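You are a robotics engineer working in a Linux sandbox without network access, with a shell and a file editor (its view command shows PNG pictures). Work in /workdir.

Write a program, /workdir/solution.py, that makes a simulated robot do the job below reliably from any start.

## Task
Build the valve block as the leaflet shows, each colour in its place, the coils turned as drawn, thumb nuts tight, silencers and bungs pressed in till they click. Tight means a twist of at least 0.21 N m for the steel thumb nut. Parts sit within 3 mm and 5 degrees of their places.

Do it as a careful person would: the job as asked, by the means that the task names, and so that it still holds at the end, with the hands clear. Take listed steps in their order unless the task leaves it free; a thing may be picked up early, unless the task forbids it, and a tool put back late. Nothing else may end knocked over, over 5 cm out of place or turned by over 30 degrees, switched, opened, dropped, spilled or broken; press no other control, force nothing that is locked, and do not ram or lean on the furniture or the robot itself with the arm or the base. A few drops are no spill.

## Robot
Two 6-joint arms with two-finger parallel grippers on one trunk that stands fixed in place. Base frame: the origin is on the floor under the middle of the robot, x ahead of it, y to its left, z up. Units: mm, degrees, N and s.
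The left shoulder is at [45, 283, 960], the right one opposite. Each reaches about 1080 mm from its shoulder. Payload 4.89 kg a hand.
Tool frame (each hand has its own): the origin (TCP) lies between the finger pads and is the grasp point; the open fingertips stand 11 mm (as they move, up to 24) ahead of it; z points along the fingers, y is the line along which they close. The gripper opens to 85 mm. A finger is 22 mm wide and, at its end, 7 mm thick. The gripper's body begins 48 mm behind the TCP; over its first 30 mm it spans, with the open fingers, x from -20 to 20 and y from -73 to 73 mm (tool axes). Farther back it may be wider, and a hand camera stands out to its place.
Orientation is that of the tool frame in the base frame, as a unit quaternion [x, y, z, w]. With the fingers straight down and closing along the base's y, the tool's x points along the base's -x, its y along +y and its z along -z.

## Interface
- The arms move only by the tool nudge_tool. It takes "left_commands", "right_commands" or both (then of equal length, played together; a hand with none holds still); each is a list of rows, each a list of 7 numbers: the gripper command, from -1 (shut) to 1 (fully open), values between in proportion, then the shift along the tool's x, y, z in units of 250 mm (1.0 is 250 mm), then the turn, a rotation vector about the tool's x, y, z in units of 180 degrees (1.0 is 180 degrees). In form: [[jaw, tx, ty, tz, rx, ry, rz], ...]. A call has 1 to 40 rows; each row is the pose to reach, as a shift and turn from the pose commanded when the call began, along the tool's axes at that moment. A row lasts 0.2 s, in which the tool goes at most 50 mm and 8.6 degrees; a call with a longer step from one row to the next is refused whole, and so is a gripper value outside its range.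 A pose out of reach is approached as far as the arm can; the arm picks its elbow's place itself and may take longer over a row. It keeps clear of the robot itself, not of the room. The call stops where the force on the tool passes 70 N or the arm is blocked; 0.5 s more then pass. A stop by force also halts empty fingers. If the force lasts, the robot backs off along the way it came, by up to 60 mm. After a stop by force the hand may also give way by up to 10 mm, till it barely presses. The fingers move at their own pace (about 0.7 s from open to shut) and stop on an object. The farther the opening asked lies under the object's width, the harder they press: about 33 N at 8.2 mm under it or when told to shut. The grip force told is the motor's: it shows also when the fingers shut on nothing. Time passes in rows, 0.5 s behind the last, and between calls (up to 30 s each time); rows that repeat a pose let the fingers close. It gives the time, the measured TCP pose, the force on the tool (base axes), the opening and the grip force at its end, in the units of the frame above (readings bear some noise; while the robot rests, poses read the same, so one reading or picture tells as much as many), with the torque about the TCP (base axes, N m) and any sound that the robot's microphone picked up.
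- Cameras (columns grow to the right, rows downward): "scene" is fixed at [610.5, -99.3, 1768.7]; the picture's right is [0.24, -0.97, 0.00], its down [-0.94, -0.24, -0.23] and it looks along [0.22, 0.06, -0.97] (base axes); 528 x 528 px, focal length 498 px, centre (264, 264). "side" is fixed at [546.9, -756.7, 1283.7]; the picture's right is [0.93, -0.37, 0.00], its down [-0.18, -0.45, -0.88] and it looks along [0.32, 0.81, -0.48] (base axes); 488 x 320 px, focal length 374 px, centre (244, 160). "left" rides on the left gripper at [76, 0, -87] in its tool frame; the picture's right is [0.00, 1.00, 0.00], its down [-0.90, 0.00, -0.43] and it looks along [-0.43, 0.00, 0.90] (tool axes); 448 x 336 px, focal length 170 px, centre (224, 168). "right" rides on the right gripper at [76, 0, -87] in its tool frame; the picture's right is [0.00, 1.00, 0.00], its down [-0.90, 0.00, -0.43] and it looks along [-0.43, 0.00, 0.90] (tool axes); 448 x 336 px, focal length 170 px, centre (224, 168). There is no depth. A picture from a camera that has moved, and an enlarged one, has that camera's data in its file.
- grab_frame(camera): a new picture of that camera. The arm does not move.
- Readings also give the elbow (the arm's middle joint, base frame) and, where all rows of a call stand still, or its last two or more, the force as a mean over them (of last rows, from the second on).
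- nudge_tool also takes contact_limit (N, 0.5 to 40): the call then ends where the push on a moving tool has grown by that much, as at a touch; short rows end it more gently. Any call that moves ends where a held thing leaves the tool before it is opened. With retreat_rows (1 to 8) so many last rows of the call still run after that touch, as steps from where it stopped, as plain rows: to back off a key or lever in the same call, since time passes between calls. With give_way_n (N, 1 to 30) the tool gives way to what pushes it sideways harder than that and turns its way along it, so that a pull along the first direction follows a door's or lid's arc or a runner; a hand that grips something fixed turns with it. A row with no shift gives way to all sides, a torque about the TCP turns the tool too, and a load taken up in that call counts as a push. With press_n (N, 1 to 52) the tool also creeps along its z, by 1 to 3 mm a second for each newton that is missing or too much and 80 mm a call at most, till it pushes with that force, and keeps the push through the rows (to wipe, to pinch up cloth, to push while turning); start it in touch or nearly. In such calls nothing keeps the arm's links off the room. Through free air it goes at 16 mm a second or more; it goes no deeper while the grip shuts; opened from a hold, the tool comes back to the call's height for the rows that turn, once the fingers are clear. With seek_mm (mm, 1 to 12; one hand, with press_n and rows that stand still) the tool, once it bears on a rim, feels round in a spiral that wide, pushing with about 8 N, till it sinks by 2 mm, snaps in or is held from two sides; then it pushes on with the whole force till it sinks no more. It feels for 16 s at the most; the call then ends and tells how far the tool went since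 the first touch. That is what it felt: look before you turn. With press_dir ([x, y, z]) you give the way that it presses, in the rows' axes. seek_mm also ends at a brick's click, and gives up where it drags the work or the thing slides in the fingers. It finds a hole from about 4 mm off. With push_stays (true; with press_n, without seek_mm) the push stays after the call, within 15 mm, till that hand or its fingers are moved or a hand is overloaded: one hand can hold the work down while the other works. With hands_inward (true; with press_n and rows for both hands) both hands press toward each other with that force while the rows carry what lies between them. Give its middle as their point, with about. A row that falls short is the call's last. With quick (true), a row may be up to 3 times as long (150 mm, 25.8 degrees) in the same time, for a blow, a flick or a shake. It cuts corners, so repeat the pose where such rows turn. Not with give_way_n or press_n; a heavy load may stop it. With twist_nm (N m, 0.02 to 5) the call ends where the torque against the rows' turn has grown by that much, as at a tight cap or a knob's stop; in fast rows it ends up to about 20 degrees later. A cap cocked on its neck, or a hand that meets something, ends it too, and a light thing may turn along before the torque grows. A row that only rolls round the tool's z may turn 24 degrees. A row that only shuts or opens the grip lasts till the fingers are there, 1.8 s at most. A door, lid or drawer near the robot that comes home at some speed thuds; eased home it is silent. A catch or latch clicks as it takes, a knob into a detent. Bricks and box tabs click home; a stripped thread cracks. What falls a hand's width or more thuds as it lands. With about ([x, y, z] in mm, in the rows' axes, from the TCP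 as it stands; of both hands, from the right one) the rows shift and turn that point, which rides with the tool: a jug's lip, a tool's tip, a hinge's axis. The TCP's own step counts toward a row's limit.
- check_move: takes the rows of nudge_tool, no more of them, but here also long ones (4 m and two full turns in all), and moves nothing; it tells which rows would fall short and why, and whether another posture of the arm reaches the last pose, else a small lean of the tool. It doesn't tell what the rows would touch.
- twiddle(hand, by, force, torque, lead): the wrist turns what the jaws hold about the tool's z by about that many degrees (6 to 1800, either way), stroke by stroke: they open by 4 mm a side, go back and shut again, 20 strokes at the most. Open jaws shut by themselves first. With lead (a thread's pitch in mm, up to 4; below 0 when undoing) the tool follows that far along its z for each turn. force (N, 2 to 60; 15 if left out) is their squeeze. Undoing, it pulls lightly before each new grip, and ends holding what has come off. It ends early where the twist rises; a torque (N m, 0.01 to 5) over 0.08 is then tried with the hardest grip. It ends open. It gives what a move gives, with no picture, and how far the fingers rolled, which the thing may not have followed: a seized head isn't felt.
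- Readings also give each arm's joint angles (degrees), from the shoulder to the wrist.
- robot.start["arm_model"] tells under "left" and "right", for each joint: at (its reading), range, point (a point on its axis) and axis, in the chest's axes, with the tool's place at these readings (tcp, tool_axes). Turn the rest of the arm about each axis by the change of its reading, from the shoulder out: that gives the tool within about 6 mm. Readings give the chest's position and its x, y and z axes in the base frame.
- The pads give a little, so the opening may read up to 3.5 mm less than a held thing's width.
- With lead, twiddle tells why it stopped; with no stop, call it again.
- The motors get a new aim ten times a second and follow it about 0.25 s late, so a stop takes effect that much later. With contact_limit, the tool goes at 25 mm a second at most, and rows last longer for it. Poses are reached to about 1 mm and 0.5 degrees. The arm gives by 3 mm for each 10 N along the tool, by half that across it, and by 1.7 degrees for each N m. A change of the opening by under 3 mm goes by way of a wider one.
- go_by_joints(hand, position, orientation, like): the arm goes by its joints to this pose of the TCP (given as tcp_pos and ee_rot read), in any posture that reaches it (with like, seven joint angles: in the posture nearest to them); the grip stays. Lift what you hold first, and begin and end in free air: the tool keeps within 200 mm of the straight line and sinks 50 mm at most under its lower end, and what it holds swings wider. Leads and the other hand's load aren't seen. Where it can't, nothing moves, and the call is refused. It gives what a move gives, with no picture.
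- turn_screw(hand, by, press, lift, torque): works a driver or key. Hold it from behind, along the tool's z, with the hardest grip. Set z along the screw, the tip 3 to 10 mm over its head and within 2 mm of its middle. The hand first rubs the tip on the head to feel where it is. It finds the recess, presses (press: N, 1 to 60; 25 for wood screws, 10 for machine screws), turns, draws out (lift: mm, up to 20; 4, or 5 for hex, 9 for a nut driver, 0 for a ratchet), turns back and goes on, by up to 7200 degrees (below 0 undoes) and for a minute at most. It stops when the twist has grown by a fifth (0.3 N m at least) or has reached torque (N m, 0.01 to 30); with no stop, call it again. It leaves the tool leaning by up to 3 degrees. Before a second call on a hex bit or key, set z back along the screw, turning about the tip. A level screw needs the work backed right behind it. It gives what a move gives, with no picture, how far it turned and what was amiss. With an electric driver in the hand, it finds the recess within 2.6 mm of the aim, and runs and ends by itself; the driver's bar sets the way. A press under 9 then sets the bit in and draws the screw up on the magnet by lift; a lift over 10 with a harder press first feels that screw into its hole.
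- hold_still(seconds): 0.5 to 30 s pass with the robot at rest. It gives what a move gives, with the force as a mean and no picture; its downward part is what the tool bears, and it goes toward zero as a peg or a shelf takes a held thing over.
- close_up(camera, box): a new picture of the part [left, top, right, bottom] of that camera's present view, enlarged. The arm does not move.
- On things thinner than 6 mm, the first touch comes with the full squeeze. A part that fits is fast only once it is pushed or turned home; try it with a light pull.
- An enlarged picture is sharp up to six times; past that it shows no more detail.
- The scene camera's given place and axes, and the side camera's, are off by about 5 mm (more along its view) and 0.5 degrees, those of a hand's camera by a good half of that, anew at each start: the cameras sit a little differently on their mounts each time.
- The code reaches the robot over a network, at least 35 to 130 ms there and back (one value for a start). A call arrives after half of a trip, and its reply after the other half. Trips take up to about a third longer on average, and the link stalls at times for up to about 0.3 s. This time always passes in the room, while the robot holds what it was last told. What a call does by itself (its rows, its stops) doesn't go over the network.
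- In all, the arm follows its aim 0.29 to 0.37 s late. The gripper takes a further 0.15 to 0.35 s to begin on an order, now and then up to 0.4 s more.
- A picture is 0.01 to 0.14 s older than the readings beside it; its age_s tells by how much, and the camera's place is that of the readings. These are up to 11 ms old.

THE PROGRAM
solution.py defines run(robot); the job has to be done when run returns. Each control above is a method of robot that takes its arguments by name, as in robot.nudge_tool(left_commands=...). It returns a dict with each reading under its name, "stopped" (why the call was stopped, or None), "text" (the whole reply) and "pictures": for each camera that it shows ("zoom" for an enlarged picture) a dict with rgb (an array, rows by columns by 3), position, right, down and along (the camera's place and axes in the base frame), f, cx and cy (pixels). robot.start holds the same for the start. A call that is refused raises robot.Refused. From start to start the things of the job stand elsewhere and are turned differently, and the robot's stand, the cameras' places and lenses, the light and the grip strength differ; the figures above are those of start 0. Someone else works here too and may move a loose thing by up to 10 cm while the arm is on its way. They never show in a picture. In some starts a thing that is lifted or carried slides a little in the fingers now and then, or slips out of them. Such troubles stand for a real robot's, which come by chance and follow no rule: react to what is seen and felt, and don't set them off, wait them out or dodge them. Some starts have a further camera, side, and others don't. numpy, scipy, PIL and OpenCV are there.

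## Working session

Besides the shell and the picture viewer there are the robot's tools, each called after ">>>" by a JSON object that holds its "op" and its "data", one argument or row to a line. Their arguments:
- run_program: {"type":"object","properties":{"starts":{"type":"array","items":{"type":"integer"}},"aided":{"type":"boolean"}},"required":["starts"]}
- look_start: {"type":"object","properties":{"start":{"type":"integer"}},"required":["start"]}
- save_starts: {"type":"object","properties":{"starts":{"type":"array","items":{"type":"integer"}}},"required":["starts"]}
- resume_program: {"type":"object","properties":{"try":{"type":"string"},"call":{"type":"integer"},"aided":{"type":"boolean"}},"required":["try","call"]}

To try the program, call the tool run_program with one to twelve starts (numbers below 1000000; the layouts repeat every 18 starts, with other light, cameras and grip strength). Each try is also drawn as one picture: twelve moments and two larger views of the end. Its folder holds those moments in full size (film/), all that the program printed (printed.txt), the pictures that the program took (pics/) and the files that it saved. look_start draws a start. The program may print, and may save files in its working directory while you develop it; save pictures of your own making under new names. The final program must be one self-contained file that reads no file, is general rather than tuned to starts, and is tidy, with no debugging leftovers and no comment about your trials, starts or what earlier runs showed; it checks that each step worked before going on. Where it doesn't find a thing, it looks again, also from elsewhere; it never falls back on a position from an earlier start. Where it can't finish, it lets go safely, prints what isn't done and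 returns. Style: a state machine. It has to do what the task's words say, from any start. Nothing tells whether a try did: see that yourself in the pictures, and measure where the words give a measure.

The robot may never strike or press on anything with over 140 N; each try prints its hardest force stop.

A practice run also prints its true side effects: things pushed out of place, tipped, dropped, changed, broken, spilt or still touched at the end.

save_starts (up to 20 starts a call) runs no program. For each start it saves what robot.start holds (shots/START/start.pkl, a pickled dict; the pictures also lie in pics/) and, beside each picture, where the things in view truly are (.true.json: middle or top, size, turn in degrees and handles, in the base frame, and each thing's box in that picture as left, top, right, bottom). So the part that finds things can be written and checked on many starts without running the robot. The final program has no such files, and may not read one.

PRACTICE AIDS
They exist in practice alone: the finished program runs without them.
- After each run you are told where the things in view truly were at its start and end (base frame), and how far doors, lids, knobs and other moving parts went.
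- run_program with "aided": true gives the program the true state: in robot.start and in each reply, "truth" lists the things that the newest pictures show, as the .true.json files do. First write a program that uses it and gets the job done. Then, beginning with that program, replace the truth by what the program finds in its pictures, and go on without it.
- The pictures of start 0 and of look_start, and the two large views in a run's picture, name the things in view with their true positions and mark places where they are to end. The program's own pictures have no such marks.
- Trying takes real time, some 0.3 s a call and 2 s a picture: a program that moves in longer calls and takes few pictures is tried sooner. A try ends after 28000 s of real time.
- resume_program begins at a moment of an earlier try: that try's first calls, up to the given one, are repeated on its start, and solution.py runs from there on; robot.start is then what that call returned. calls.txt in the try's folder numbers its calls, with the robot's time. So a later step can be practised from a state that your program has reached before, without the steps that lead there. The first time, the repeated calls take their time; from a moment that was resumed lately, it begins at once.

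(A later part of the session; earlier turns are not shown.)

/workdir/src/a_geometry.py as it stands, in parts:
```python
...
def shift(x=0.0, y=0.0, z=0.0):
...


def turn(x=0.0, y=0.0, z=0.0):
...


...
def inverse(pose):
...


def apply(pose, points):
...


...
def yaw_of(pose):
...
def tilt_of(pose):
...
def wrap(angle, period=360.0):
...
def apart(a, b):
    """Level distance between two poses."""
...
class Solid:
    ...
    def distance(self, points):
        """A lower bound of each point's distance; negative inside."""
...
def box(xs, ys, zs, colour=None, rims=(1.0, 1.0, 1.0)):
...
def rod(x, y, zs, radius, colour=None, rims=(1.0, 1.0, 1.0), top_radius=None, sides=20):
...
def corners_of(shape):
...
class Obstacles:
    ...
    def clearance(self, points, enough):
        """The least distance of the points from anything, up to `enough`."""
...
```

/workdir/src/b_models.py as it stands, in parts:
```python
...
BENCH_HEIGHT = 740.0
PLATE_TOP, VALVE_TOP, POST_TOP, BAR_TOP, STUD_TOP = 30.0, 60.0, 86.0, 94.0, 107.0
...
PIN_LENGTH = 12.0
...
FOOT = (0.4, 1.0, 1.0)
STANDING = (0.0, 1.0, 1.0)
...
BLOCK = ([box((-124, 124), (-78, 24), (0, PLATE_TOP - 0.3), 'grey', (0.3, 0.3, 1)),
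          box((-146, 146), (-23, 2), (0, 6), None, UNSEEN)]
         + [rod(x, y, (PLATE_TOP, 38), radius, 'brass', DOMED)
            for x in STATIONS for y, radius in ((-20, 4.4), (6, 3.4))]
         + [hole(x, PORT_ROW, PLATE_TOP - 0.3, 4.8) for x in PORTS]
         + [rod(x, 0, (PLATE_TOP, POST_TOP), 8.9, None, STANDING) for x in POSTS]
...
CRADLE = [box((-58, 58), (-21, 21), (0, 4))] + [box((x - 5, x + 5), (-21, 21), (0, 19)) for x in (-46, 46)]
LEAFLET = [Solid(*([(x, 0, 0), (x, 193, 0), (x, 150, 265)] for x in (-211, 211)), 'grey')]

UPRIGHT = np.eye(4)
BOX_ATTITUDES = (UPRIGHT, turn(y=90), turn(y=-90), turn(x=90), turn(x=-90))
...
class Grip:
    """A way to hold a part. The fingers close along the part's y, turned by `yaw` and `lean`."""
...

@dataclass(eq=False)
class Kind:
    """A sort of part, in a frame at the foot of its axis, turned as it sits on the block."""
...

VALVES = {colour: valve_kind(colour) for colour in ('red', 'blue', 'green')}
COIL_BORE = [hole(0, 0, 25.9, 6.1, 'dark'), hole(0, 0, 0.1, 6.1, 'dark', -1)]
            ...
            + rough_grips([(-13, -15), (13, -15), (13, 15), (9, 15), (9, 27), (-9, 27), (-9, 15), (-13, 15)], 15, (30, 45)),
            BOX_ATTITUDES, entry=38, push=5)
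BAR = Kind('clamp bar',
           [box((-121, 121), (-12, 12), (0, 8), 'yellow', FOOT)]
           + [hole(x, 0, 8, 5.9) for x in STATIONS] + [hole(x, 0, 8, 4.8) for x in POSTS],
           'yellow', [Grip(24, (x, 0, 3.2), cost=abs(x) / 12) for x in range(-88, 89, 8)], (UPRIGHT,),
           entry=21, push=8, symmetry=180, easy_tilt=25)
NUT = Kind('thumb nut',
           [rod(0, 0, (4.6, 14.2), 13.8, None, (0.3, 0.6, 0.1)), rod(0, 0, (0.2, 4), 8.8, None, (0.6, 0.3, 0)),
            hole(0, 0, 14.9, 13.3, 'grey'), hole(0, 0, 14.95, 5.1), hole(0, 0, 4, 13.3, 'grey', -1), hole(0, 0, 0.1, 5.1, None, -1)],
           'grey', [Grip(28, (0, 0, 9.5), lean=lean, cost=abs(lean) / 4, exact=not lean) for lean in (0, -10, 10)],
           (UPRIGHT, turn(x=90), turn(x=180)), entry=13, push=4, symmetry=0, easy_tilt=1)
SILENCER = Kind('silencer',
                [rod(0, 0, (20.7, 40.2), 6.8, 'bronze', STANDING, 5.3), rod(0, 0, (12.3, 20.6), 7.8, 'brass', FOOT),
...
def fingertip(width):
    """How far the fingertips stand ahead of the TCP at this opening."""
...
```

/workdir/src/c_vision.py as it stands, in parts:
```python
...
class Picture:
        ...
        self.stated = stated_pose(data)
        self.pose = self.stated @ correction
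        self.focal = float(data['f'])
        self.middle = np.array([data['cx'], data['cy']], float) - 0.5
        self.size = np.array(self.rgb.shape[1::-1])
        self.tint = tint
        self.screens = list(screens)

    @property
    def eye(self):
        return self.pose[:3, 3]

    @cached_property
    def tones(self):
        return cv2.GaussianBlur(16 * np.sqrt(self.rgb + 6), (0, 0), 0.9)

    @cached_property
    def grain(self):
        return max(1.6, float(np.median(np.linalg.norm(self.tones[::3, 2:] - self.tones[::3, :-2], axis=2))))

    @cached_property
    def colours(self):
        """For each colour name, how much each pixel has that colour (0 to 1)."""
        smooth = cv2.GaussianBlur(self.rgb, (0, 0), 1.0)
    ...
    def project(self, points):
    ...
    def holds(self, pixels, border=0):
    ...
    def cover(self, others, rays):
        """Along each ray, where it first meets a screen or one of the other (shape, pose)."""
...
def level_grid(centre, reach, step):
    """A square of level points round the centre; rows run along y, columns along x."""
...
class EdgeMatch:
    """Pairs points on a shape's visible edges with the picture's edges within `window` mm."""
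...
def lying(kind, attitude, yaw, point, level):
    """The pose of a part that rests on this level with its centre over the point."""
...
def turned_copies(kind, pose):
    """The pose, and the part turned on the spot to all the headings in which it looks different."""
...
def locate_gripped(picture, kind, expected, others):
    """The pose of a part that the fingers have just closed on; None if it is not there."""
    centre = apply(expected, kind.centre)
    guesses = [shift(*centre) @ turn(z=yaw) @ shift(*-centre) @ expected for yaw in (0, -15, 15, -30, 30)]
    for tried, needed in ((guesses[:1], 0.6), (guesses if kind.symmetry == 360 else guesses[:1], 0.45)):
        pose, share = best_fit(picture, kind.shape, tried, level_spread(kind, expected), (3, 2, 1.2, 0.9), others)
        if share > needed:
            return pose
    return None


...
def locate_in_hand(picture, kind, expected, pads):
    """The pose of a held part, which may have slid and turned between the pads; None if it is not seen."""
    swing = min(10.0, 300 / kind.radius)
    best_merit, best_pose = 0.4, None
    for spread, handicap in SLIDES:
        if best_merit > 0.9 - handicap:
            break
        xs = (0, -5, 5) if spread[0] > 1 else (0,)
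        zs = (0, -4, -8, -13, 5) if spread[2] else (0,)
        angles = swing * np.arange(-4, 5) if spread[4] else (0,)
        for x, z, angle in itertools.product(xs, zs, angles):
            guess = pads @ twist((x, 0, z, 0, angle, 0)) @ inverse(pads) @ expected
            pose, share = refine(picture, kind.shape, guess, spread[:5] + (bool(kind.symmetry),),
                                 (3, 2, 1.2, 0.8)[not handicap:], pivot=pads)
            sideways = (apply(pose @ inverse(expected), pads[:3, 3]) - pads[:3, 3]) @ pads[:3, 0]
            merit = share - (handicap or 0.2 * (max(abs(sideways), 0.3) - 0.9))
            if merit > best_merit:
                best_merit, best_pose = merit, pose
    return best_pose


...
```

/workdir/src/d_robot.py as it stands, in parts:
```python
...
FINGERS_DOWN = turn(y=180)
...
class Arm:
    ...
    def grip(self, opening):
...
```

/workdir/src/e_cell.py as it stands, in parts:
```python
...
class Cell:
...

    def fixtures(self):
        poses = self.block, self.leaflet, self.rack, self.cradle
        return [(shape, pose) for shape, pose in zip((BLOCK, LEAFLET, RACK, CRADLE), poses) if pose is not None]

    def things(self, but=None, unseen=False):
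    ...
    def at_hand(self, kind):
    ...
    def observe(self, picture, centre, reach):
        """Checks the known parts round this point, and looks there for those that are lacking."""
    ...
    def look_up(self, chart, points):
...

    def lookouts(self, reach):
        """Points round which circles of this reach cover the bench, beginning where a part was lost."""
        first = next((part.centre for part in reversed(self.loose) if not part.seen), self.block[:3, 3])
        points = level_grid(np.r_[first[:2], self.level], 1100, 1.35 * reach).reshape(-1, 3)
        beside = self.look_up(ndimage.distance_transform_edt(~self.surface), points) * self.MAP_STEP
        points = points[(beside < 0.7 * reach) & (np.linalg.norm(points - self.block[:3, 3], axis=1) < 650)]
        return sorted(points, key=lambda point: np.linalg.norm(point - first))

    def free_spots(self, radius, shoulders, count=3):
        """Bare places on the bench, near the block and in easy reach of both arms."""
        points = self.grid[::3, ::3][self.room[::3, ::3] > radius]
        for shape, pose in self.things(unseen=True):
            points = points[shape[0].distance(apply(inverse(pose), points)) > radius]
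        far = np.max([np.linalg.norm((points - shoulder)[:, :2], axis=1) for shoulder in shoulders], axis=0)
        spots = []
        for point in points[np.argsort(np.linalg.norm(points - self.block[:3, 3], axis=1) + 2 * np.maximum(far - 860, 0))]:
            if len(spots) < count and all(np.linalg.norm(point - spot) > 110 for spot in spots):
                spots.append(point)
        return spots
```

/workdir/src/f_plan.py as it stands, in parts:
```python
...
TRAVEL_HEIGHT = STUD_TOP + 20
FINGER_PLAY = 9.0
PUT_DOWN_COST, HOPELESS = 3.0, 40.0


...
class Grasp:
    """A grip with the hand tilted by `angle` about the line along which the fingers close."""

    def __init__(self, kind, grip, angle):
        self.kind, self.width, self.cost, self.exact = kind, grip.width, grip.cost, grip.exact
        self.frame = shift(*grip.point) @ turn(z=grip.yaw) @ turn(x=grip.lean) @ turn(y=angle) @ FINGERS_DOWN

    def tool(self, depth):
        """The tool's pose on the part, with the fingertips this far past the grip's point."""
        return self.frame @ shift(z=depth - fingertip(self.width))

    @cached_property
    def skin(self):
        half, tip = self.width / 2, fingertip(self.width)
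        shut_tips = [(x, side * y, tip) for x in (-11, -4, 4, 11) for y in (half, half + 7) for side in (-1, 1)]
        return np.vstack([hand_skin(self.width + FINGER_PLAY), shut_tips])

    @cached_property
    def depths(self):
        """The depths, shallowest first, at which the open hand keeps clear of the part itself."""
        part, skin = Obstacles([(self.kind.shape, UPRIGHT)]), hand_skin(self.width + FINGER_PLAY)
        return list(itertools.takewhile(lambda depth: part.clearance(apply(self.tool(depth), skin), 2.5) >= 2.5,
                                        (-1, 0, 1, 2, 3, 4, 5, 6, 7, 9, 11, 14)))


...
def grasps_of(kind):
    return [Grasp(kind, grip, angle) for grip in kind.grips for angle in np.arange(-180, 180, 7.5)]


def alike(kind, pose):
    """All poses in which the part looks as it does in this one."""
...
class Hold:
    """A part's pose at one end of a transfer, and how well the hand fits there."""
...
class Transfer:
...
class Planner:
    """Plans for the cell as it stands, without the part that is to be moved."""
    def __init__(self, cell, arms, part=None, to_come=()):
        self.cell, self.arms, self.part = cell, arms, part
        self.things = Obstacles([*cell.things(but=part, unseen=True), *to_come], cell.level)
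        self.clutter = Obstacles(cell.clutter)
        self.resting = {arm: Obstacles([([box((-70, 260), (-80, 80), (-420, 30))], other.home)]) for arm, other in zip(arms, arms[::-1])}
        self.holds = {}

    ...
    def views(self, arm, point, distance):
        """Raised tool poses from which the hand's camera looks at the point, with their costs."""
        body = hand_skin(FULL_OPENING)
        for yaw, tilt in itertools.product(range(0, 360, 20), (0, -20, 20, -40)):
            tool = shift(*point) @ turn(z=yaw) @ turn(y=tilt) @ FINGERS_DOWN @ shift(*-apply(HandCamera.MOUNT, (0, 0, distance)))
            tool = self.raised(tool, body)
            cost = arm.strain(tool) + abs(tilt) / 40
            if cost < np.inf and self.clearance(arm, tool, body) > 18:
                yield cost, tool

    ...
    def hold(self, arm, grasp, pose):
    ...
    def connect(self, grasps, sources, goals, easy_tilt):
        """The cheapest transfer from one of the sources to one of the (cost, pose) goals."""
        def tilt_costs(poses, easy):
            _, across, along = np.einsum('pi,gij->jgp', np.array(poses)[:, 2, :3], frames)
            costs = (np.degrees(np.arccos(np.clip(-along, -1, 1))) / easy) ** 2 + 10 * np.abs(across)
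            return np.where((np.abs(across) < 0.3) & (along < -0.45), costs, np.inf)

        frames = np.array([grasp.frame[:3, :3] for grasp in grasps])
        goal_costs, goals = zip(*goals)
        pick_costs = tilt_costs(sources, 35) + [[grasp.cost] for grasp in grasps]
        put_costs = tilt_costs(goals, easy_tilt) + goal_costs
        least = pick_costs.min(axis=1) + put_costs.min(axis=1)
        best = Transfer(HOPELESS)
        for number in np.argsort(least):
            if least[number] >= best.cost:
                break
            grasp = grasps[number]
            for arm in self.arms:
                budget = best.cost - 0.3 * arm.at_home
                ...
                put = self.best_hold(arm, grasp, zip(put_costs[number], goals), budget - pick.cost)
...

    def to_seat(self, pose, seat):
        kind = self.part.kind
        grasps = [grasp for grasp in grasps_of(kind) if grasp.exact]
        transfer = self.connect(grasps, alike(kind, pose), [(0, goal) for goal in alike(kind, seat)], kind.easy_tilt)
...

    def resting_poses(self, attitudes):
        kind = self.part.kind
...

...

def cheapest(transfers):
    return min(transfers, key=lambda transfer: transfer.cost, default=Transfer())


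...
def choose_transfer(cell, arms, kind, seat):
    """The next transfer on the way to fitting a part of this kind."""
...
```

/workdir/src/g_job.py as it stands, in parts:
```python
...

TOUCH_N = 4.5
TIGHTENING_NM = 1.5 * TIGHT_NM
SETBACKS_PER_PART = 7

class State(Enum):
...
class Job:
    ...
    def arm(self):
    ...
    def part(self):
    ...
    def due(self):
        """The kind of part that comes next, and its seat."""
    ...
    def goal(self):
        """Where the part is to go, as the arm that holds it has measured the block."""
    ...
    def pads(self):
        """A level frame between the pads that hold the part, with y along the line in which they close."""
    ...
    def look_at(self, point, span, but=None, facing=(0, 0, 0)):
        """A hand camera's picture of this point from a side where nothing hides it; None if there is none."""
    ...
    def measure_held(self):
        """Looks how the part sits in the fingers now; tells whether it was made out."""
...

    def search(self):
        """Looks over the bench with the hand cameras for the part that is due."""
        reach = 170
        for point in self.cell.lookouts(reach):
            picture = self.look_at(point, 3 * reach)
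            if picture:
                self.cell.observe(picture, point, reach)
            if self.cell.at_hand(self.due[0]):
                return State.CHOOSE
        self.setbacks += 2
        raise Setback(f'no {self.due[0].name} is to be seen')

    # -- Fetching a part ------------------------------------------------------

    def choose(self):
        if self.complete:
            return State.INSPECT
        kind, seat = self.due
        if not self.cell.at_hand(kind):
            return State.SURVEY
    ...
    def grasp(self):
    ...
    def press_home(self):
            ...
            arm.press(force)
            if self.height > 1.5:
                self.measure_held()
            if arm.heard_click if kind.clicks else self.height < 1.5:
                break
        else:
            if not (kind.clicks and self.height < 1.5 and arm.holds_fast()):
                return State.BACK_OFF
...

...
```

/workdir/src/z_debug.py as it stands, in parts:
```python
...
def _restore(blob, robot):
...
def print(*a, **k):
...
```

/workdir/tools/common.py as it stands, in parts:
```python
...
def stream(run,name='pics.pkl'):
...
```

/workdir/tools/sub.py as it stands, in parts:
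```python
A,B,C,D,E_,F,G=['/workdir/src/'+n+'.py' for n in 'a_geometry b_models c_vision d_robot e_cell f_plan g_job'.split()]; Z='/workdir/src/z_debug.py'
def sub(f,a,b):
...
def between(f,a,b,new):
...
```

View /tmp/a.png

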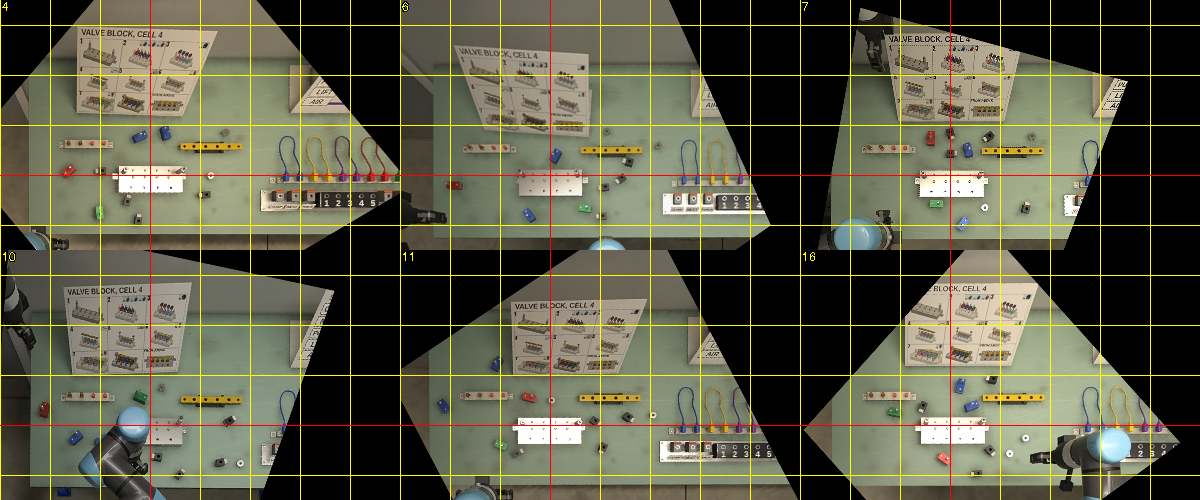

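```bash
cd /workdir; cat tools/sub.py; cp -r src /tmp/src_012; cat > /tmp/e.py <<'EOF'
exec(open('tools/sub.py').read())
sub(B,"""for x in (-211, 211)), 'grey')]
""","""for x in (-211, 211)), 'grey')]
WALL = [box((-1500, 1500), (0, 300), (-BENCH_HEIGHT, 1200))]
""")
sub(B,"""@dataclass(eq=False)
class Kind:""",'''def askew_grips(shape, height):
    """Grips on a round part that lies askew or lengthwise between the pads."""
    grips = []
    for lean in (-45, -30, -15, 15, 30, 45, 75, 90, 105):
        across = turn(x=lean)[:3, 1]
        reach = (corners_of(shape) - (0, 0, height)) @ across
        point = across * (reach.min() + reach.max()) / 2 + (0, 0, height)
        grips.append(Grip(round(np.ptp(reach)), point, 0, lean, 3 + abs(wrap(lean, 90)) / 5, False))
    return grips


@dataclass(eq=False)
class Kind:''')
between(B,"SILENCER = Kind(","KINDS = ",'''SILENCER = pin_kind('silencer', 'bronze', Grip(16, (0, 0, 18.5)), (turn(x=95),),
                    [rod(0, 0, (20.7, 40.2), 6.8, 'bronze', STANDING, 5.3), rod(0, 0, (12.3, 20.6), 7.8, 'brass', FOOT),
                     rod(0, 0, (0.8, 12.3), 3.7, 'brass', (0.3, 1, 0))])
BUNG = pin_kind('bung', 'orange', Grip(14, (0, 0, 21)), (turn(x=90), turn(x=180)),
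                [rod(0, 0, (12.4, 27.3), 6.8, 'orange', FOOT), rod(0, 0, (0.7, 12.4), 3.8, 'orange', (0.3, 1, 0))])
''')
sub(B,"VALVES = {",'''def pin_kind(name, colour, grip, attitudes, shape):
    return Kind(name, shape, colour, [grip] + askew_grips(shape, 17), attitudes, PIN_LENGTH, push=20, symmetry=0, clicks=True)


VALVES = {''')
sub(F,'''    """A grip with the hand tilted by `angle` about the line along which the fingers close."""

    def __init__(self, kind, grip, angle):
        self.kind, self.width, self.cost, self.exact = kind, grip.width, grip.cost, grip.exact
''','''    """A grip with the hand tilted by `angle` about the line along which the fingers close, `aside` from the pads' middle."""

    def __init__(self, kind, grip, angle, aside):
        self.kind, self.width, self.exact, self.aside = kind, grip.width, grip.exact, aside
        self.cost = grip.cost + abs(aside) / 2
''')
sub(F,"self.frame @ shift(z=depth - fingertip(self.width))","self.frame @ shift(self.aside, 0, depth - fingertip(self.width))")
sub(F,"    return [Grasp(kind, grip, angle) for grip in kind.grips for angle in np.arange(-180, 180, 7.5)]",
"""    asides = (0,) if kind is BAR else (0, -8, 8)
    return [Grasp(kind, *choice) for choice in itertools.product(kind.grips, np.arange(-180, 180, 7.5), asides)]""")
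sub(F,"if grasp.exact]","if grasp.exact and not (kind is NUT and grasp.aside)]")
sub(F,"[*cell.things(but=part, unseen=True), *to_come]","[*cell.things(but=part, unseen=True), (WALL, cell.wall), *to_come]")
sub(F,"""            if cost < np.inf and self.clearance(arm, tool, body) > 18:""","""            on_known_ground = apart(tool, self.cell.block) < WORK_RADIUS - 80 or apart(tool, UPRIGHT) < 600
            if cost < np.inf and on_known_ground and self.clearance(arm, tool, body) > 18:""")
sub(E_,"""@dataclass(eq=False)
class Part:""","""WORK_RADIUS = 560.0


@dataclass(eq=False)
class Part:""")
s=open(E_).read().replace("-\n\n\nWORK","-\n\nWORK"); open(E_,'w').write(s)
sub(E_,"""    def fixtures(self):""",'''    @property
    def wall(self):
        """The wall is right behind the leaflet; where that is not seen, all is shunned that could be the leaflet."""
        if self.leaflet is None:
            return self.block @ shift(y=170)
        return self.block @ shift(y=apply(inverse(self.block) @ self.leaflet, LEAFLET[0].corners)[:, 1].max())

    def fixtures(self):''')
between(E_,"    def lookouts(","    def free_spots",'''    def last_trace(self):
        """Where a part was last lost from view."""
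        return next((part.centre for part in reversed(self.loose) if not part.seen), self.block[:3, 3])

    def lookouts(self, reach):
        """Points round which circles of this reach cover the bench, beginning where a part was lost."""
        first = self.last_trace()
        points = level_grid(np.r_[first[:2], self.level], 1100, 1.35 * reach).reshape(-1, 3)
        beside = self.look_up(ndimage.distance_transform_edt(~self.surface), points) * self.MAP_STEP
        points = points[(beside < 0.7 * reach) & (np.linalg.norm(points - self.block[:3, 3], axis=1) < WORK_RADIUS + reach / 2)]
        return sorted(points, key=lambda point: np.linalg.norm(point - first))

    def hiding_places(self):
        """Close-set points at which a lost part could lie, the likeliest first."""
        points = self.grid[::3, ::3][self.surface[::3, ::3]] + (0, 0, 8)
        points = points[np.linalg.norm(points - self.block[:3, 3], axis=1) < WORK_RADIUS]
        points[self.over_plate(points), 2] += PLATE_TOP
        for shape, pose in self.things():
            points = points[np.min([solid.distance(apply(inverse(pose), points)) for solid in shape], axis=0) > 5]
        return points[np.argsort(np.linalg.norm(points - self.last_trace(), axis=1))]

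    def over_plate(self, points):
        return BLOCK[0].distance(apply(inverse(self.block), points) * (1, 1, 0) + (0, 0, 1)) < 0

''')
between(G,"    def search(self):","        self.setbacks += 2",'''    def search(self):
        """Looks for the part that is due with the hand cameras, also behind things."""
        cell, reach = self.cell, 140
        places = cell.hiding_places()
        for _ in range(25):
            if not len(places):
                break
            picture = self.look_at(places[0], 2.2 * reach)
            away = np.linalg.norm(places - places[0], axis=1)
            searched = away < 40
            if picture:
                cell.observe(picture, places[0], reach)
                round_them = (places[:, None] + level_grid(np.zeros(3), 5, 5).reshape(-1, 3)).reshape(-1, 3)
                in_view = picture.holds(picture.project(round_them), 30) & (picture.cover(cell.things(), round_them - picture.eye) > 1)
                searched |= (away < reach - 15) & in_view.reshape(len(places), -1).all(axis=1)
            if cell.at_hand(self.due[0]):
                return State.CHOOSE
            places = places[~searched]
''')
sub(C,'''    centre = apply(expected, kind.centre)
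    guesses = [shift(*centre) @ turn(z=yaw)''','''    if EdgeMatch(picture, kind.shape, expected, 1, others).expected < 15:
        return expected
    centre = apply(expected, kind.centre)
    guesses = [shift(*centre) @ turn(z=yaw)''')
sub(C,"that the fingers have just closed on; None if it is not there.","that the fingers have just closed on; None if its place is in view and it is not there.")
sub(C,"guesses if kind.symmetry == 360 else guesses[:1], 0.45","guesses[:len(turned_copies(kind, expected))], 0.45")
sub(C,"""            sideways = (apply(pose @ inverse(expected), pads[:3, 3]) - pads[:3, 3]) @ pads[:3, 0]
            merit = share - (handicap or 0.2 * (max(abs(sideways), 0.3) - 0.9))
""","""            sideways, _, risen = (inverse(pads) @ pose @ inverse(expected) @ pads)[:3, 3]
            merit = share - (handicap or 0.2 * (max(abs(sideways), 0.3) - 0.9)) - 0.08 * (risen > 0.7)
""")
sub(G,"""            if self.height > 1.5:
                self.measure_held()
            if arm.heard_click if kind.clicks else self.height < 1.5:""","""            if self.height > SEATED_MM:
                self.measure_held()
            if arm.heard_click if kind.clicks else self.height < SEATED_MM:""")
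sub(G,"kind.clicks and self.height < 1.5 and","kind.clicks and self.height < SEATED_MM and")
sub(G,"TOUCH_N = 4.5\n","TOUCH_N = 4.5\nSEATED_MM = 2.2\n")
EOF
python /tmp/e.py; grep -n "KINDS = " -B8 src/b_models.py | head -12; grep "^== CHOOSE" runs/012_start43/log.txt | tr '\n' ' ' | sed 's/== CHOOSE//g; s/t[0-9]* real [0-9]*//g'
```

```text
A,B,C,D,E_,F,G=['/workdir/src/'+n+'.py' for n in 'a_geometry b_models c_vision d_robot e_cell f_plan g_job'.split()]; Z='/workdir/src/z_debug.py'
def sub(f,a,b):
    s=open(f).read(); assert s.count(a)==1,(f,a,s.count(a)); open(f,'w').write(s.replace(a,b))
def between(f,a,b,new):
    s=open(f).read(); assert s.count(a)==1,(f,a,s.count(a)); i=s.index(a); j=s.index(b,i+len(a)); open(f,'w').write(s[:i]+new+s[j:])
126-            hole(0, 0, 14.9, 13.3, 'grey'), hole(0, 0, 14.95, 5.1), hole(0, 0, 4, 13.3, 'grey', -1), hole(0, 0, 0.1, 5.1, None, -1)],
127-           'grey', [Grip(28, (0, 0, 9.5), lean=lean, cost=abs(lean) / 4, exact=not lean) for lean in (0, -10, 10)],
128-           (UPRIGHT, turn(x=90), turn(x=180)), entry=13, push=4, symmetry=0, easy_tilt=1)
129-SILENCER = pin_kind('silencer', 'bronze', Grip(16, (0, 0, 18.5)), (turn(x=95),),
130-                    [rod(0, 0, (20.7, 40.2), 6.8, 'bronze', STANDING, 5.3), rod(0, 0, (12.3, 20.6), 7.8, 'brass', FOOT),
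131-                     rod(0, 0, (0.8, 12.3), 3.7, 'brass', (0.3, 1, 0))])
132-BUNG = pin_kind('bung', 'orange', Grip(14, (0, 0, 21)), (turn(x=90), turn(x=180)),
133-                [rod(0, 0, (12.4, 27.3), 6.8, 'orange', FOOT), rod(0, 0, (0.7, 12.4), 3.8, 'orange', (0.3, 1, 0))])
134:KINDS = (*VALVES.values(), BAR, COIL, NUT, SILENCER, BUNG)
 #50   #66   #89   #116   #145   #177   #199   #221   #239   #263   #280   #302   #324   #352   #368   #395   #416   #438   #460   #483  
```

```bash
cd /workdir; cat > tools/t5.py <<'E'
# offline: chains of transfers for tumbled parts.  t5.py run steps N
exec(open('/workdir/tools/common.py').read())
run=sys.argv[1]; steps=[int(x) for x in sys.argv[2].split(',')]; N=int(sys.argv[3])
blobs={}
for s,c,b in stream(run,'states.pkl'):
    if s=='CHOOSE': blobs.setdefault(len(_restore(b,None).cell.fitted),b)
rng=np.random.default_rng(1)
for st in steps:
    res=[];T=[]
    for i in range(N):
        j=_restore(blobs[st],None); kind,seat=j.due; cell=j.cell
        parts=cell.at_hand(kind); part=parts[0]
        for p in parts[1:]: cell.loose.remove(p)
        ob=Obstacles(cell.things(but=part)); skin=np.vstack([np.linspace(s.edge_from,s.edge_to,8).reshape(-1,3) for s in kind.shape])
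        while 1:
            xy=rng.uniform((-300,-200),(300,190)); a=rng.integers(len(kind.attitudes)); yaw=rng.uniform(0,360)
            pose=lying(kind,kind.attitudes[a],yaw+yaw_of(cell.block),apply(cell.block,(*xy,0)),cell.level)
            c=ob.clearance(apply(pose,skin),99)
            if c>0 and (i%2 or c<8): break
        part.pose=pose; chain=[]; t0=time.process_time(); ok=False
        for _ in range(5):
            try: t=choose_transfer(cell,j.arms,kind,seat)
            except Setback: break
            chain.append('%s%s w%d o%d %.0f/%.0f c%.0f'%('' if t.part is part else t.part.kind.name+' ',t.arm.name[0],t.grasp.width,t.grasp.aside,180-tilt_of(t.source@t.tool),180-tilt_of(t.goal@t.tool),t.cost))
            t.part.pose=t.goal
            if t.seats: ok=True; break
        T.append(time.process_time()-t0); res.append(len(chain) if ok else 'X')
        if not ok or i==1: print('  ',kind.name,'ok' if ok else 'FAIL',xy.round(),'att',a,'yaw %.0f gap %.0f'%(yaw,c),chain)
    print(run,kind.name,''.join(map(str,res)),'time mean %.1f max %.1f'%(np.mean(T),max(T)),flush=True)
E
(timeout 560 python tools/t5.py 012_start41 10,12,14,7,3 12 > /tmp/o1 2>&1 &  timeout 560 python tools/t5.py 012_start32 10,12,14,7,3 12 > /tmp/o2 2>&1; wait); cat /tmp/o1 /tmp/o2
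```

```text
   thumb nut ok [ 181. -125.] att 2 yaw 29 gap 44 ['l w28 o8 52/38 c13', 'l w28 o0 45/45 c11', 'r w28 o0 0/0 c2']
   thumb nut FAIL [165. 109.] att 2 yaw 215 gap 3 []
012_start41 thumb nut 43X244443333 time mean 4.4 max 9.0
   silencer FAIL [-251.  161.] att 0 yaw 224 gap 7 ['l w16 o-8 17/17 c12', 'l w16 o0 3/3 c5', 'l w16 o0 3/3 c5', 'l w16 o0 3/3 c5', 'l w16 o0 3/3 c5']
   silencer FAIL [-230. -156.] att 0 yaw 168 gap 99 ['l w16 o0 3/3 c5', 'l w16 o0 3/3 c5', 'l w16 o0 3/3 c5', 'l w16 o0 3/3 c5', 'l w16 o0 3/3 c5']
   silencer FAIL [279.  52.] att 0 yaw 341 gap 1 ['r w16 o0 5/5 c6', 'l w16 o0 5/5 c5', 'l w16 o0 5/5 c5', 'l w16 o0 5/5 c5', 'l w16 o0 5/5 c5']
   silencer FAIL [-90.  95.] att 0 yaw 24 gap 38 ['l w16 o0 12/12 c7', 'l w16 o0 3/3 c5', 'l w16 o0 3/3 c5', 'l w16 o0 3/3 c5', 'l w16 o0 3/3 c5']
   silencer FAIL [-68.  39.] att 0 yaw 90 gap 7 ['l w40 o8 3/14 c20', 'l w16 o0 3/3 c5', 'l w16 o0 3/3 c5', 'l w16 o0 3/3 c5', 'l w16 o0 3/3 c5']
   silencer FAIL [-240.  -14.] att 0 yaw 230 gap 69 ['l w16 o0 3/3 c5', 'l w16 o0 3/3 c5', 'l w16 o0 3/3 c5', 'l w16 o0 3/3 c5', 'l w16 o0 3/3 c5']
   silencer FAIL [-221.   79.] att 0 yaw 200 gap 8 ['l w16 o0 3/3 c5', 'l w16 o0 3/3 c5', 'l w16 o0 3/3 c5', 'l w16 o0 3/3 c5', 'l w16 o0 3/3 c5']
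   silencer FAIL [-46. 158.] att 0 yaw 308 gap 59 ['l w16 o0 35/35 c8', 'l w16 o0 5/5 c5', 'l w16 o0 5/5 c5', 'l w16 o0 5/5 c5', 'l w16 o0 5/5 c5']
   silencer FAIL [-142.   79.] att 0 yaw 347 gap 3 ['l w16 o0 5/5 c7', 'l w16 o0 5/5 c5', 'l w16 o0 5/5 c5', 'l w16 o0 5/5 c5', 'l w16 o0 5/5 c5']
   silencer FAIL [158.  77.] att 0 yaw 260 gap 5 ['r w16 o0 3/3 c7', 'l w16 o0 5/5 c5', 'l w16 o0 5/5 c5', 'l w16 o0 5/5 c5', 'l w16 o0 5/5 c5']
   silencer FAIL [-147.   91.] att 0 yaw 129 gap 1 ['l w39 o0 9/9 c12', 'l w16 o0 5/5 c5', 'l w16 o0 5/5 c5', 'l w16 o0 5/5 c5', 'l w16 o0 5/5 c5']
   silencer FAIL [-248.  -56.] att 0 yaw 118 gap 91 ['l w16 o0 3/3 c5', 'l w16 o0 3/3 c5', 'l w16 o0 3/3 c5', 'l w16 o0 3/3 c5', 'l w16 o0 3/3 c5']
012_start41 silencer XXXXXXXXXXXX time mean 22.3 max 45.5
   thumb nut ok [ 181. -125.] att 2 yaw 29 gap 44 ['r w28 o8 52/38 c12', 'r w28 o0 0/0 c5', 'l w28 o0 45/45 c10', 'r w28 o0 0/0 c2']
   thumb nut FAIL [165. 109.] att 2 yaw 215 gap 3 []
   thumb nut FAIL [161.   5.] att 2 yaw 347 gap 2 []
012_start32 thumb nut 44X2X4343233 time mean 6.0 max 12.8
   silencer FAIL [279.  52.] att 0 yaw 341 gap 1 ['r w16 o0 28/28 c6', 'r w16 o0 5/5 c5', 'r w16 o0 5/5 c5', 'r w16 o0 3/3 c5', 'r w16 o0 3/3 c5']
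   silencer FAIL [-90.  95.] att 0 yaw 24 gap 37 ['r w16 o0 3/3 c5', 'r w16 o0 3/3 c5', 'r w16 o0 3/3 c5', 'r w16 o0 3/3 c5', 'r w16 o0 3/3 c5']
   silencer FAIL [-133.  156.] att 0 yaw 185 gap 8 ['r w16 o0 3/3 c5', 'r w16 o0 3/3 c5', 'r w16 o0 3/3 c5', 'r w16 o0 3/3 c5', 'r w16 o0 3/3 c5']
   silencer FAIL [-118. -132.] att 0 yaw 175 gap 44 ['r w16 o0 3/3 c5', 'r w16 o0 3/3 c5', 'r w16 o0 3/3 c5', 'r w16 o0 3/3 c5', 'r w16 o0 3/3 c5']
   silencer FAIL [-68.  39.] att 0 yaw 90 gap 7 ['r w39 o0 16/5 c13', 'r w16 o0 5/5 c5', 'r w16 o0 5/5 c5', 'r w16 o0 3/3 c5', 'r w16 o0 3/3 c5']
   silencer FAIL [-240.  -14.] att 0 yaw 230 gap 69 ['r w16 o0 3/3 c5', 'r w16 o0 3/3 c5', 'r w16 o0 3/3 c5', 'r w16 o0 3/3 c5', 'r w16 o0 3/3 c5']
   silencer FAIL [-221.   79.] att 0 yaw 200 gap 7 ['r w16 o0 3/3 c5', 'r w16 o0 3/3 c5', 'r w16 o0 3/3 c5', 'r w16 o0 3/3 c5', 'r w16 o0 3/3 c5']
   silencer FAIL [-46. 158.] att 0 yaw 308 gap 50 ['r w16 o0 5/5 c5', 'r w16 o0 5/5 c5', 'r w16 o0 3/3 c5', 'r w16 o0 3/3 c5', 'r w16 o0 3/3 c5']
   silencer FAIL [-142.   79.] att 0 yaw 347 gap 3 ['r w16 o0 3/3 c8', 'r w16 o0 3/3 c5', 'r w16 o0 3/3 c5', 'r w16 o0 3/3 c5', 'r w16 o0 3/3 c5']
   silencer FAIL [158.  77.] att 0 yaw 260 gap 5 ['r w16 o0 15/3 c9', 'r w16 o0 3/3 c5', 'r w16 o0 3/3 c5', 'r w16 o0 3/3 c5', 'r w16 o0 3/3 c5']
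   silencer FAIL [-147.   91.] att 0 yaw 129 gap 1 ['r w39 o0 9/9 c10', 'r w16 o0 3/3 c5', 'r w16 o0 3/3 c5', 'r w16 o0 3/3 c5', 'r w16 o0 3/3 c5']
   silencer FAIL [-248.  -56.] att 0 yaw 118 gap 91 ['r w16 o0 3/3 c5', 'r w16 o0 3/3 c5', 'r w16 o0 3/3 c5', 'r w16 o0 3/3 c5', 'r w16 o0 3/3 c5']
012_start32 silencer XXXXXXXXXXXX time mean 34.7 max 77.2
```

```bash
cd /workdir; cat > /tmp/v.py <<'E'
exec(open('/workdir/tools/common.py').read())
blobs={}
for s,c,b in stream('012_start41','states.pkl'):
    if s=='CHOOSE': blobs.setdefault(len(_restore(b,None).cell.fitted),b)
for st in (12,14):
  j=_restore(blobs[st],None); kind,seat=j.due; cell=j.cell; part=cell.at_hand(kind)[0]
  P=Planner(cell,j.arms,part)
  for ang in (-60,-45,-37.5,-30,30,45):
    for o in (-8,0,8):
        g=Grasp(kind,kind.grips[0],ang,o)
        put=min((P.hold(a,g,p) for a in j.arms for p in alike(kind,seat)),key=lambda h:h.cost)
        src=[q for p in P.resting_poses(kind.attitudes[:1])[:12] for q in alike(kind,p) if abs((q@g.frame)[2,1])<.1 and (q@g.frame)[2,2]<-.45]
        pick=min((P.hold(a,g,p) for a in j.arms for p in src),key=lambda h:h.cost,default=Hold())
        print(kind.name,ang,o,g.depths[-1:], 'put %.1f d%s pick %.1f d%s'%(put.cost,put.depth,pick.cost,pick.depth))
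E
python /tmp/v.py
```

```text
silencer -60 -8 [14] put 0.0 d4 pick inf d0.0
silencer -60 0 [14] put inf d0.0 pick 0.0 d-1
silencer -60 8 [14] put inf d0.0 pick 0.0 d5
silencer -45 -8 [14] put 0.0 d3 pick inf d0.0
silencer -45 0 [14] put inf d0.0 pick inf d0.0
silencer -45 8 [14] put inf d0.0 pick 0.0 d5
silencer -37.5 -8 [14] put 0.0 d3 pick inf d0.0
silencer -37.5 0 [14] put inf d0.0 pick inf d0.0
silencer -37.5 8 [14] put inf d0.0 pick 0.3 d6
silencer -30 -8 [14] put 0.0 d3 pick inf d0.0
silencer -30 0 [14] put 0.0 d-1 pick inf d0.0
silencer -30 8 [14] put inf d0.0 pick inf d0.0
silencer 30 -8 [14] put inf d0.0 pick inf d0.0
silencer 30 0 [14] put 0.0 d-1 pick inf d0.0
silencer 30 8 [14] put 0.7 d3 pick inf d0.0
silencer 45 -8 [14] put inf d0.0 pick 0.0 d0
silencer 45 0 [14] put inf d0.0 pick inf d0.0
silencer 45 8 [14] put 0.8 d3 pick inf d0.0
bung -60 -8 [14] put 0.0 d9 pick inf d0.0
bung -60 0 [14] put inf d0.0 pick 0.0 d-1
bung -60 8 [14] put inf d0.0 pick 0.0 d3
bung -45 -8 [14] put 0.0 d7 pick inf d0.0
bung -45 0 [14] put 0.0 d-1 pick inf d0.0
bung -45 8 [14] put inf d0.0 pick 0.0 d3
bung -37.5 -8 [14] put 0.0 d6 pick inf d0.0
bung -37.5 0 [14] put 0.0 d0 pick inf d0.0
bung -37.5 8 [14] put inf d0.0 pick 0.0 d4
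bung -30 -8 [14] put 0.0 d6 pick inf d0.0
bung -30 0 [14] put 0.0 d2 pick inf d0.0
bung -30 8 [14] put inf d0.0 pick 0.6 d4
bung 30 -8 [14] put inf d0.0 pick inf d0.0
bung 30 0 [14] put 0.2 d2 pick inf d0.0
bung 30 8 [14] put 1.2 d6 pick inf d0.0
bung 45 -8 [14] put inf d0.0 pick 0.0 d3
bung 45 0 [14] put 0.0 d-1 pick inf d0.0
bung 45 8 [14] put 1.2 d7 pick inf d0.0
```

```bash
cd /workdir; cat > /tmp/e.py <<'EOF'
exec(open('tools/sub.py').read())
between(B,"def pin_kind(","VALVES = {",'''def pin_kind(name, colour, grips, attitudes, shape):
    return Kind(name, shape, colour, grips + askew_grips(shape, 17), attitudes, PIN_LENGTH, push=20, symmetry=0, clicks=True)


''')
sub(B,"Grip(16, (0, 0, 18.5)), (","[Grip(16, (0, 0, 18.5)), Grip(14, (0, 0, 27), cost=4)], (")
sub(B,"Grip(14, (0, 0, 21)), (","[Grip(14, (0, 0, 21)), Grip(14, (0, 0, 27), cost=4)], (")
sub(B,"            BOX_ATTITUDES, entry=38","            (*BOX_ATTITUDES, turn(y=180)), entry=38")
sub(F,"(along < -0.45)","(along < -0.35)")
between(F,"    def resting_poses(","def cheapest(",'''    def resting_goals(self, attitudes, onward=None):
        """The (cost, pose) in which the part could be put on a free place; `onward` gives the cost of going on from a pose."""
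        kind = self.part.kind
        radius = np.linalg.norm((kind.corners - kind.centre)[:, :2], axis=1).max()
        shoulders = [arm.shoulder for arm in self.arms]
        spots = self.cell.free_spots(radius + 45, shoulders) or self.cell.free_spots(radius + 15, shoulders)
        poses = [pose for spot in spots for attitude in attitudes
                 for pose in turned_copies(kind, lying(kind, attitude, 0, spot, self.cell.level))[::2]]
        costs = [PUT_DOWN_COST + (onward(pose).cost if onward else 0) for pose in poses]
        return [(cost, goal) for cost, pose in zip(costs, poses) if cost < np.inf for goal in alike(kind, pose)]

    def to_bench(self, pose, goals):
        kind = self.part.kind
        return self.connect(grasps_of(kind), alike(kind, pose), goals, 45) if goals else Transfer()

    def next_transfer(self, seat):
        """Straight to the seat if that is easy; else to the bench: stood up, turned half way, or at least into the open."""
        pose, attitudes = self.part.pose, self.part.kind.attitudes
        best = Transfer() if seat is None else self.to_seat(pose, seat)
        if best.cost > PUT_DOWN_COST + 4:
            stands = self.resting_goals(attitudes[:1], None if seat is None else lambda rest: self.to_seat(rest, seat))
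            best = cheapest([best, self.to_bench(pose, stands)])
            if not best.arm and tilt_of(pose) > 135:
                sides = [attitude for attitude in attitudes if 45 < tilt_of(attitude) < 135]
                best = self.to_bench(pose, self.resting_goals(sides, lambda rest: self.to_bench(rest, stands)))
            if not best.arm:
                best = self.to_bench(pose, self.resting_goals(attitudes))
        best.seat = seat
        return best


''')
sub(F,"`onward` gives the cost of going on from a pose.","`onward` plans the next transfer from there.")
EOF
python /tmp/e.py; (timeout 560 python tools/t5.py 012_start41 12,14,10,7,3 10 > /tmp/o1 2>&1 &  timeout 560 python tools/t5.py 012_start32 14,12,7,3,10 10 > /tmp/o2 2>&1; wait); cat /tmp/o1 /tmp/o2 | cut -c1-180
```

```text
   silencer ok [ 172. -125.] att 0 yaw 289 gap 43 ['l w14 o8 57/38 c18']
012_start41 silencer 2112222211 time mean 18.6 max 45.7
```

```bash
cd /workdir; timeout 500 python -m cProfile -s cumtime tools/t5.py 012_start32 14 2 2>&1 | cut -c1-160 | head -36
```

```text
   bung FAIL [135.  11.] att 1 yaw 100 gap 2 []
   bung ok [-204.  178.] att 0 yaw 42 gap 39 ['r w14 o0 30/60 c19']
012_start32 bung X1 time mean 39.5 max 67.2
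         32984006 function calls (32892577 primitive calls) in 79.666 seconds

   Ordered by: cumulative time

   ncalls  tottime  percall  cumtime  percall filename:lineno(function)
    409/1    0.006    0.000   79.709   79.709 {built-in method builtins.exec}
        1    0.002    0.002   79.709   79.709 t5.py:1(<module>)
        2    0.000    0.000   79.020   39.510 f_plan.py:258(choose_transfer)
        4    0.001    0.000   79.002   19.750 f_plan.py:223(next_transfer)
      192    0.368    0.002   78.759    0.410 f_plan.py:174(connect)
    37304    0.292    0.000   69.042    0.002 f_plan.py:160(best_hold)
   156030    0.175    0.000   66.421    0.000 f_plan.py:138(hold)
    67697    0.359    0.000   66.202    0.001 f_plan.py:144(_try_hold)
      118    0.002    0.000   55.910    0.474 f_plan.py:219(to_bench)
    79034   16.418    0.000   52.885    0.001 a_geometry.py:183(clearance)
       10    0.002    0.000   51.231    5.123 f_plan.py:208(resting_goals)
    50381    0.128    0.000   48.432    0.001 f_plan.py:147(<lambda>)
120612/50081    0.033    0.000   41.731    0.001 {built-in method builtins.min}
      7/5    0.000    0.000   41.507    8.301 f_plan.py:239(cheapest)
        4    0.006    0.002   41.507   10.377 f_plan.py:261(<genexpr>)
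        2    0.003    0.002   37.513   18.757 f_plan.py:243(rescue_transfer)
  2800033   29.212    0.000   29.212    0.000 {method 'reduce' of 'numpy.ufunc' objects}
      108    0.000    0.000   29.196    0.270 f_plan.py:232(<lambda>)
       74    0.004    0.000   22.971    0.310 f_plan.py:201(to_seat)
       72    0.000    0.000   21.915    0.304 f_plan.py:228(<lambda>)
  1020891    0.570    0.000   18.294    0.000 fromnumeric.py:2589(all)
  1106978    1.018    0.000   17.924    0.000 fromnumeric.py:89(_wrapreduction_any_all)
    86078    2.563    0.000    9.113    0.000 d_robot.py:100(posture)
   764542    0.278    0.000    8.890    0.000 {method 'max' of 'numpy.ndarray' objects}
   764542    0.167    0.000    8.613    0.000 _methods.py:41(_amax)
      384    1.701    0.004    8.574    0.022 f_plan.py:176(tilt_costs)
    73806    0.308    0.000    8.144    0.000 d_robot.py:120(strain)
   683806    2.590    0.000    8.141    0.000 a_geometry.py:108(distance)
```

```bash
cd /workdir; cat > /tmp/e.py <<'EOF'
exec(open('tools/sub.py').read())
between(A,"        least = min(enough, points[:, 2].min() - self.level)","        return least",'''        columns = points.T.copy()
        lowest, highest = columns.min(axis=1), columns.max(axis=1)
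        least = min(enough, lowest[2] - self.level)
        lows, highs = self.lows - least, self.highs + least
        for number in np.flatnonzero(((lows < highest) & (highs > lowest)).all(axis=1)):
            near = points[((columns > lows[number, :, None]) & (columns < highs[number, :, None])).all(axis=0)]
            if len(near):
                solid, to_solid = self.solids[number]
                least = min(least, solid.distance(apply(to_solid, near)).min())
''')
between(F,"        if best.cost > PUT_DOWN_COST + 4:","        best.seat = seat",'''        if best.cost > PUT_DOWN_COST + 4:
            anywhere = self.to_bench(pose, self.resting_goals(attitudes))
            stands = self.resting_goals(attitudes[:1], None if seat is None else lambda rest: self.to_seat(rest, seat))
            best = cheapest([best, self.to_bench(pose, stands)])
            if anywhere.arm and not best.arm and tilt_of(pose) > 135:
                sides = [attitude for attitude in attitudes if 45 < tilt_of(attitude) < 135]
                best = self.to_bench(pose, self.resting_goals(sides, lambda rest: self.to_bench(rest, stands)))
            best = best if best.arm else anywhere
''')
EOF
python /tmp/e.py; export OMP_NUM_THREADS=1 OPENBLAS_NUM_THREADS=1; (timeout 560 python tools/t5.py 012_start41 14,10,7,3 10 > /tmp/o1 2>&1 &  timeout 560 python tools/t5.py 012_start32 14,12,7,3,10 10 > /tmp/o2 2>&1; wait); cat /tmp/o1 /tmp/o2 | cut -c1-180
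```

```text
   bung FAIL [135.  11.] att 1 yaw 100 gap 2 []
   bung ok [-204.  178.] att 0 yaw 42 gap 39 ['r w14 o0 30/60 c19']
   bung FAIL [213. 136.] att 1 yaw 170 gap 5 ['r w14 o-8 30/30 c12', 'r w14 o0 0/0 c5', 'r w14 o0 0/0 c5', 'r w14 o0 0/0 c5', 'r w14 o0 0/0 c5']
   bung FAIL [-136. -197.] att 1 yaw 232 gap 99 ['r w14 o0 0/0 c5', 'r w14 o0 0/0 c5', 'r w14 o0 0/0 c5', 'r w14 o0 0/0 c5', 'r w14 o0 0/0 c5']
   bung FAIL [251.  69.] att 1 yaw 180 gap 6 ['r w14 o0 23/22 c6', 'r w14 o0 0/0 c5', 'r w14 o0 0/0 c5', 'r w14 o0 0/0 c5', 'r w14 o0 0/0 c5']
   bung FAIL [-254.  -10.] att 1 yaw 48 gap 99 ['r w14 o0 0/0 c5', 'r w14 o0 0/0 c5', 'r w14 o0 0/0 c5', 'r w14 o0 0/0 c5', 'r w14 o0 0/0 c5']
   bung FAIL [-225.   86.] att 1 yaw 141 gap 5 ['r w14 o8 0/0 c9', 'r w14 o0 0/0 c5', 'r w14 o0 0/0 c5', 'r w14 o0 0/0 c5', 'r w14 o0 0/0 c5']
   bung FAIL [285.  44.] att 1 yaw 188 gap 31 ['r w14 o0 22/22 c6', 'r w14 o0 0/0 c5', 'r w14 o0 0/0 c5', 'r w14 o0 0/0 c5', 'r w14 o0 0/0 c5']
012_start32 bung X1XXXXXX22 time mean 50.6 max 80.4
```

```bash
cd /workdir; cat > /tmp/e.py <<'EOF'
exec(open('tools/sub.py').read())
sub(B,"BUNG = pin_kind('bung', 'orange', [Grip(14, (0, 0, 21)), Grip(14, (0, 0, 27), cost=4)], (turn(x=90), turn(x=180)),",
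"""BUNG = pin_kind('bung', 'orange', [Grip(14, (0, 0, 21)), Grip(14, (0, 0, 27), cost=4), Grip(14, (0, 0, 14), cost=4, exact=False)],
                (turn(x=90), turn(x=180)),""")
between(F,"        def tilt_costs(poses, easy):","        goal_costs, goals = zip",'''        def tilt_costs(poses, easy):
            sideways, across, along, height = np.einsum('pi,gij->jgp', np.array(poses)[:, 2], tips)
            costs = (np.degrees(np.arccos(np.clip(-along, -1, 1))) / easy) ** 2 + 10 * np.abs(across)
            over_bench = height - 11 * np.abs(sideways) - spans * np.abs(across) > self.cell.level + 2
            return np.where(over_bench & (np.abs(across) < 0.3) & (along < -0.35), costs, np.inf)

        tips = np.array([grasp.tips for grasp in grasps])
        spans = np.array([[grasp.width / 2 + 7] for grasp in grasps])
''')
sub(F,"@ turn(y=angle) @ FINGERS_DOWN\n","@ turn(y=angle) @ FINGERS_DOWN\n        self.tips = self.frame @ shift(aside, 0, DEPTHS[0])\n")
between(F,"        return list(itertools.takewhile(lambda depth: part","\n\n\n@lru","        return list(itertools.takewhile(lambda depth: part.clearance(apply(self.tool(depth), skin), 2.5) >= 2.5, DEPTHS))")
sub(F,"FINGER_PLAY = 9.0\n","FINGER_PLAY = 9.0\nDEPTHS = (-1, 0, 1, 2, 3, 4, 5, 6, 7, 9, 11, 14)\n")
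EOF
python /tmp/e.py; export OMP_NUM_THREADS=1 OPENBLAS_NUM_THREADS=1; (timeout 400 python -u tools/t5.py 012_start41 7,3,10 8 > /tmp/o1 2>&1 &  timeout 400 python -u -m cProfile -s tottime tools/t5.py 012_start32 14 6 > /tmp/o2 2>&1; wait); cat /tmp/o1 /tmp/o2 | cut -c1-180 | head -40
```

```text
   coil FAIL [ 56. -99.] att 2 yaw 183 gap 5 []
   coil ok [ 7. 94.] att 5 yaw 53 gap 48 ['l w42 o0 15/15 c10', 'r w42 o0 45/45 c17', 'l w42 o0 45/45 c9', 'r w42 o0 0/0 c2']
012_start41 coil X4322233 time mean 4.7 max 24.5
   green valve ok [-188.   63.] att 2 yaw 57 gap 9 ['l w50 o0 38/52 c9', 'r w50 o0 0/0 c2']
012_start41 green valve 22222222 time mean 1.3 max 2.3
   thumb nut ok [ 148. -151.] att 2 yaw 299 gap 59 ['l w28 o8 52/38 c23', 'r w28 o0 45/45 c10', 'r w28 o0 0/0 c2']
012_start41 thumb nut 23432222 time mean 1.3 max 3.7
   bung ok [-204.  178.] att 0 yaw 42 gap 39 ['r w14 o0 30/60 c19']
012_start32 bung 313222 time mean 15.4 max 43.2
         47119828 function calls (46470208 primitive calls) in 93.532 seconds

   Ordered by: internal time

   ncalls  tottime  percall  cumtime  percall filename:lineno(function)
  3516475   16.440    0.000   16.440    0.000 {method 'reduce' of 'numpy.ufunc' objects}
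   209573   15.208    0.000   41.090    0.000 a_geometry.py:183(clearance)
     1318   13.458    0.010   13.458    0.010 {built-in method numpy._core._multiarray_umath.c_einsum}
   975936    6.772    0.000    7.090    0.000 a_geometry.py:45(apply)
     1318    5.361    0.004   19.123    0.015 f_plan.py:177(tilt_costs)
   142193    4.456    0.000   15.430    0.000 d_robot.py:100(posture)
   432849    3.901    0.000   16.566    0.000 a_geometry.py:108(distance)
   482065    2.607    0.000    2.607    0.000 {Rodrigues}
   142193    2.083    0.000    4.207    0.000 numeric.py:2373(isclose)
    72027    1.610    0.000    2.109    0.000 {built-in method builtins.sorted}
  1103903    1.461    0.000    2.018    0.000 _twodim_base_impl.py:176(eye)
   482065    0.938    0.000    4.629    0.000 a_geometry.py:28(turn)
      659    0.893    0.001   91.930    0.139 f_plan.py:175(connect)
    87908    0.862    0.000    1.462    0.000 function_base.py:26(linspace)
    75773    0.785    0.000   67.198    0.001 f_plan.py:145(_try_hold)
   568854    0.629    0.000    1.666    0.000 fromnumeric.py:89(_wrapreduction_any_all)
   769756    0.610    0.000    0.610    0.000 {built-in method numpy.array}
  1446798    0.536    0.000    2.719    0.000 {method 'all' of 'numpy.ndarray' objects}
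  7529472    0.498    0.000    0.498    0.000 f_plan.py:164(<lambda>)
    97775    0.489    0.000   11.224    0.000 d_robot.py:120(strain)
    21955    0.486    0.000    5.222    0.000 d_robot.py:128(links)
    71444    0.454    0.000   70.393    0.001 f_plan.py:161(best_hold)
    71444    0.446    0.000    0.654    0.000 d_robot.py:86(pose)
   142193    0.437    0.000    0.928    0.000 _linalg.py:2380(det)
   239940    0.430    0.000    1.446    0.000 f_plan.py:26(tool)
   454229    0.419    0.000    1.291    0.000 a_geometry.py:22(shift)
```

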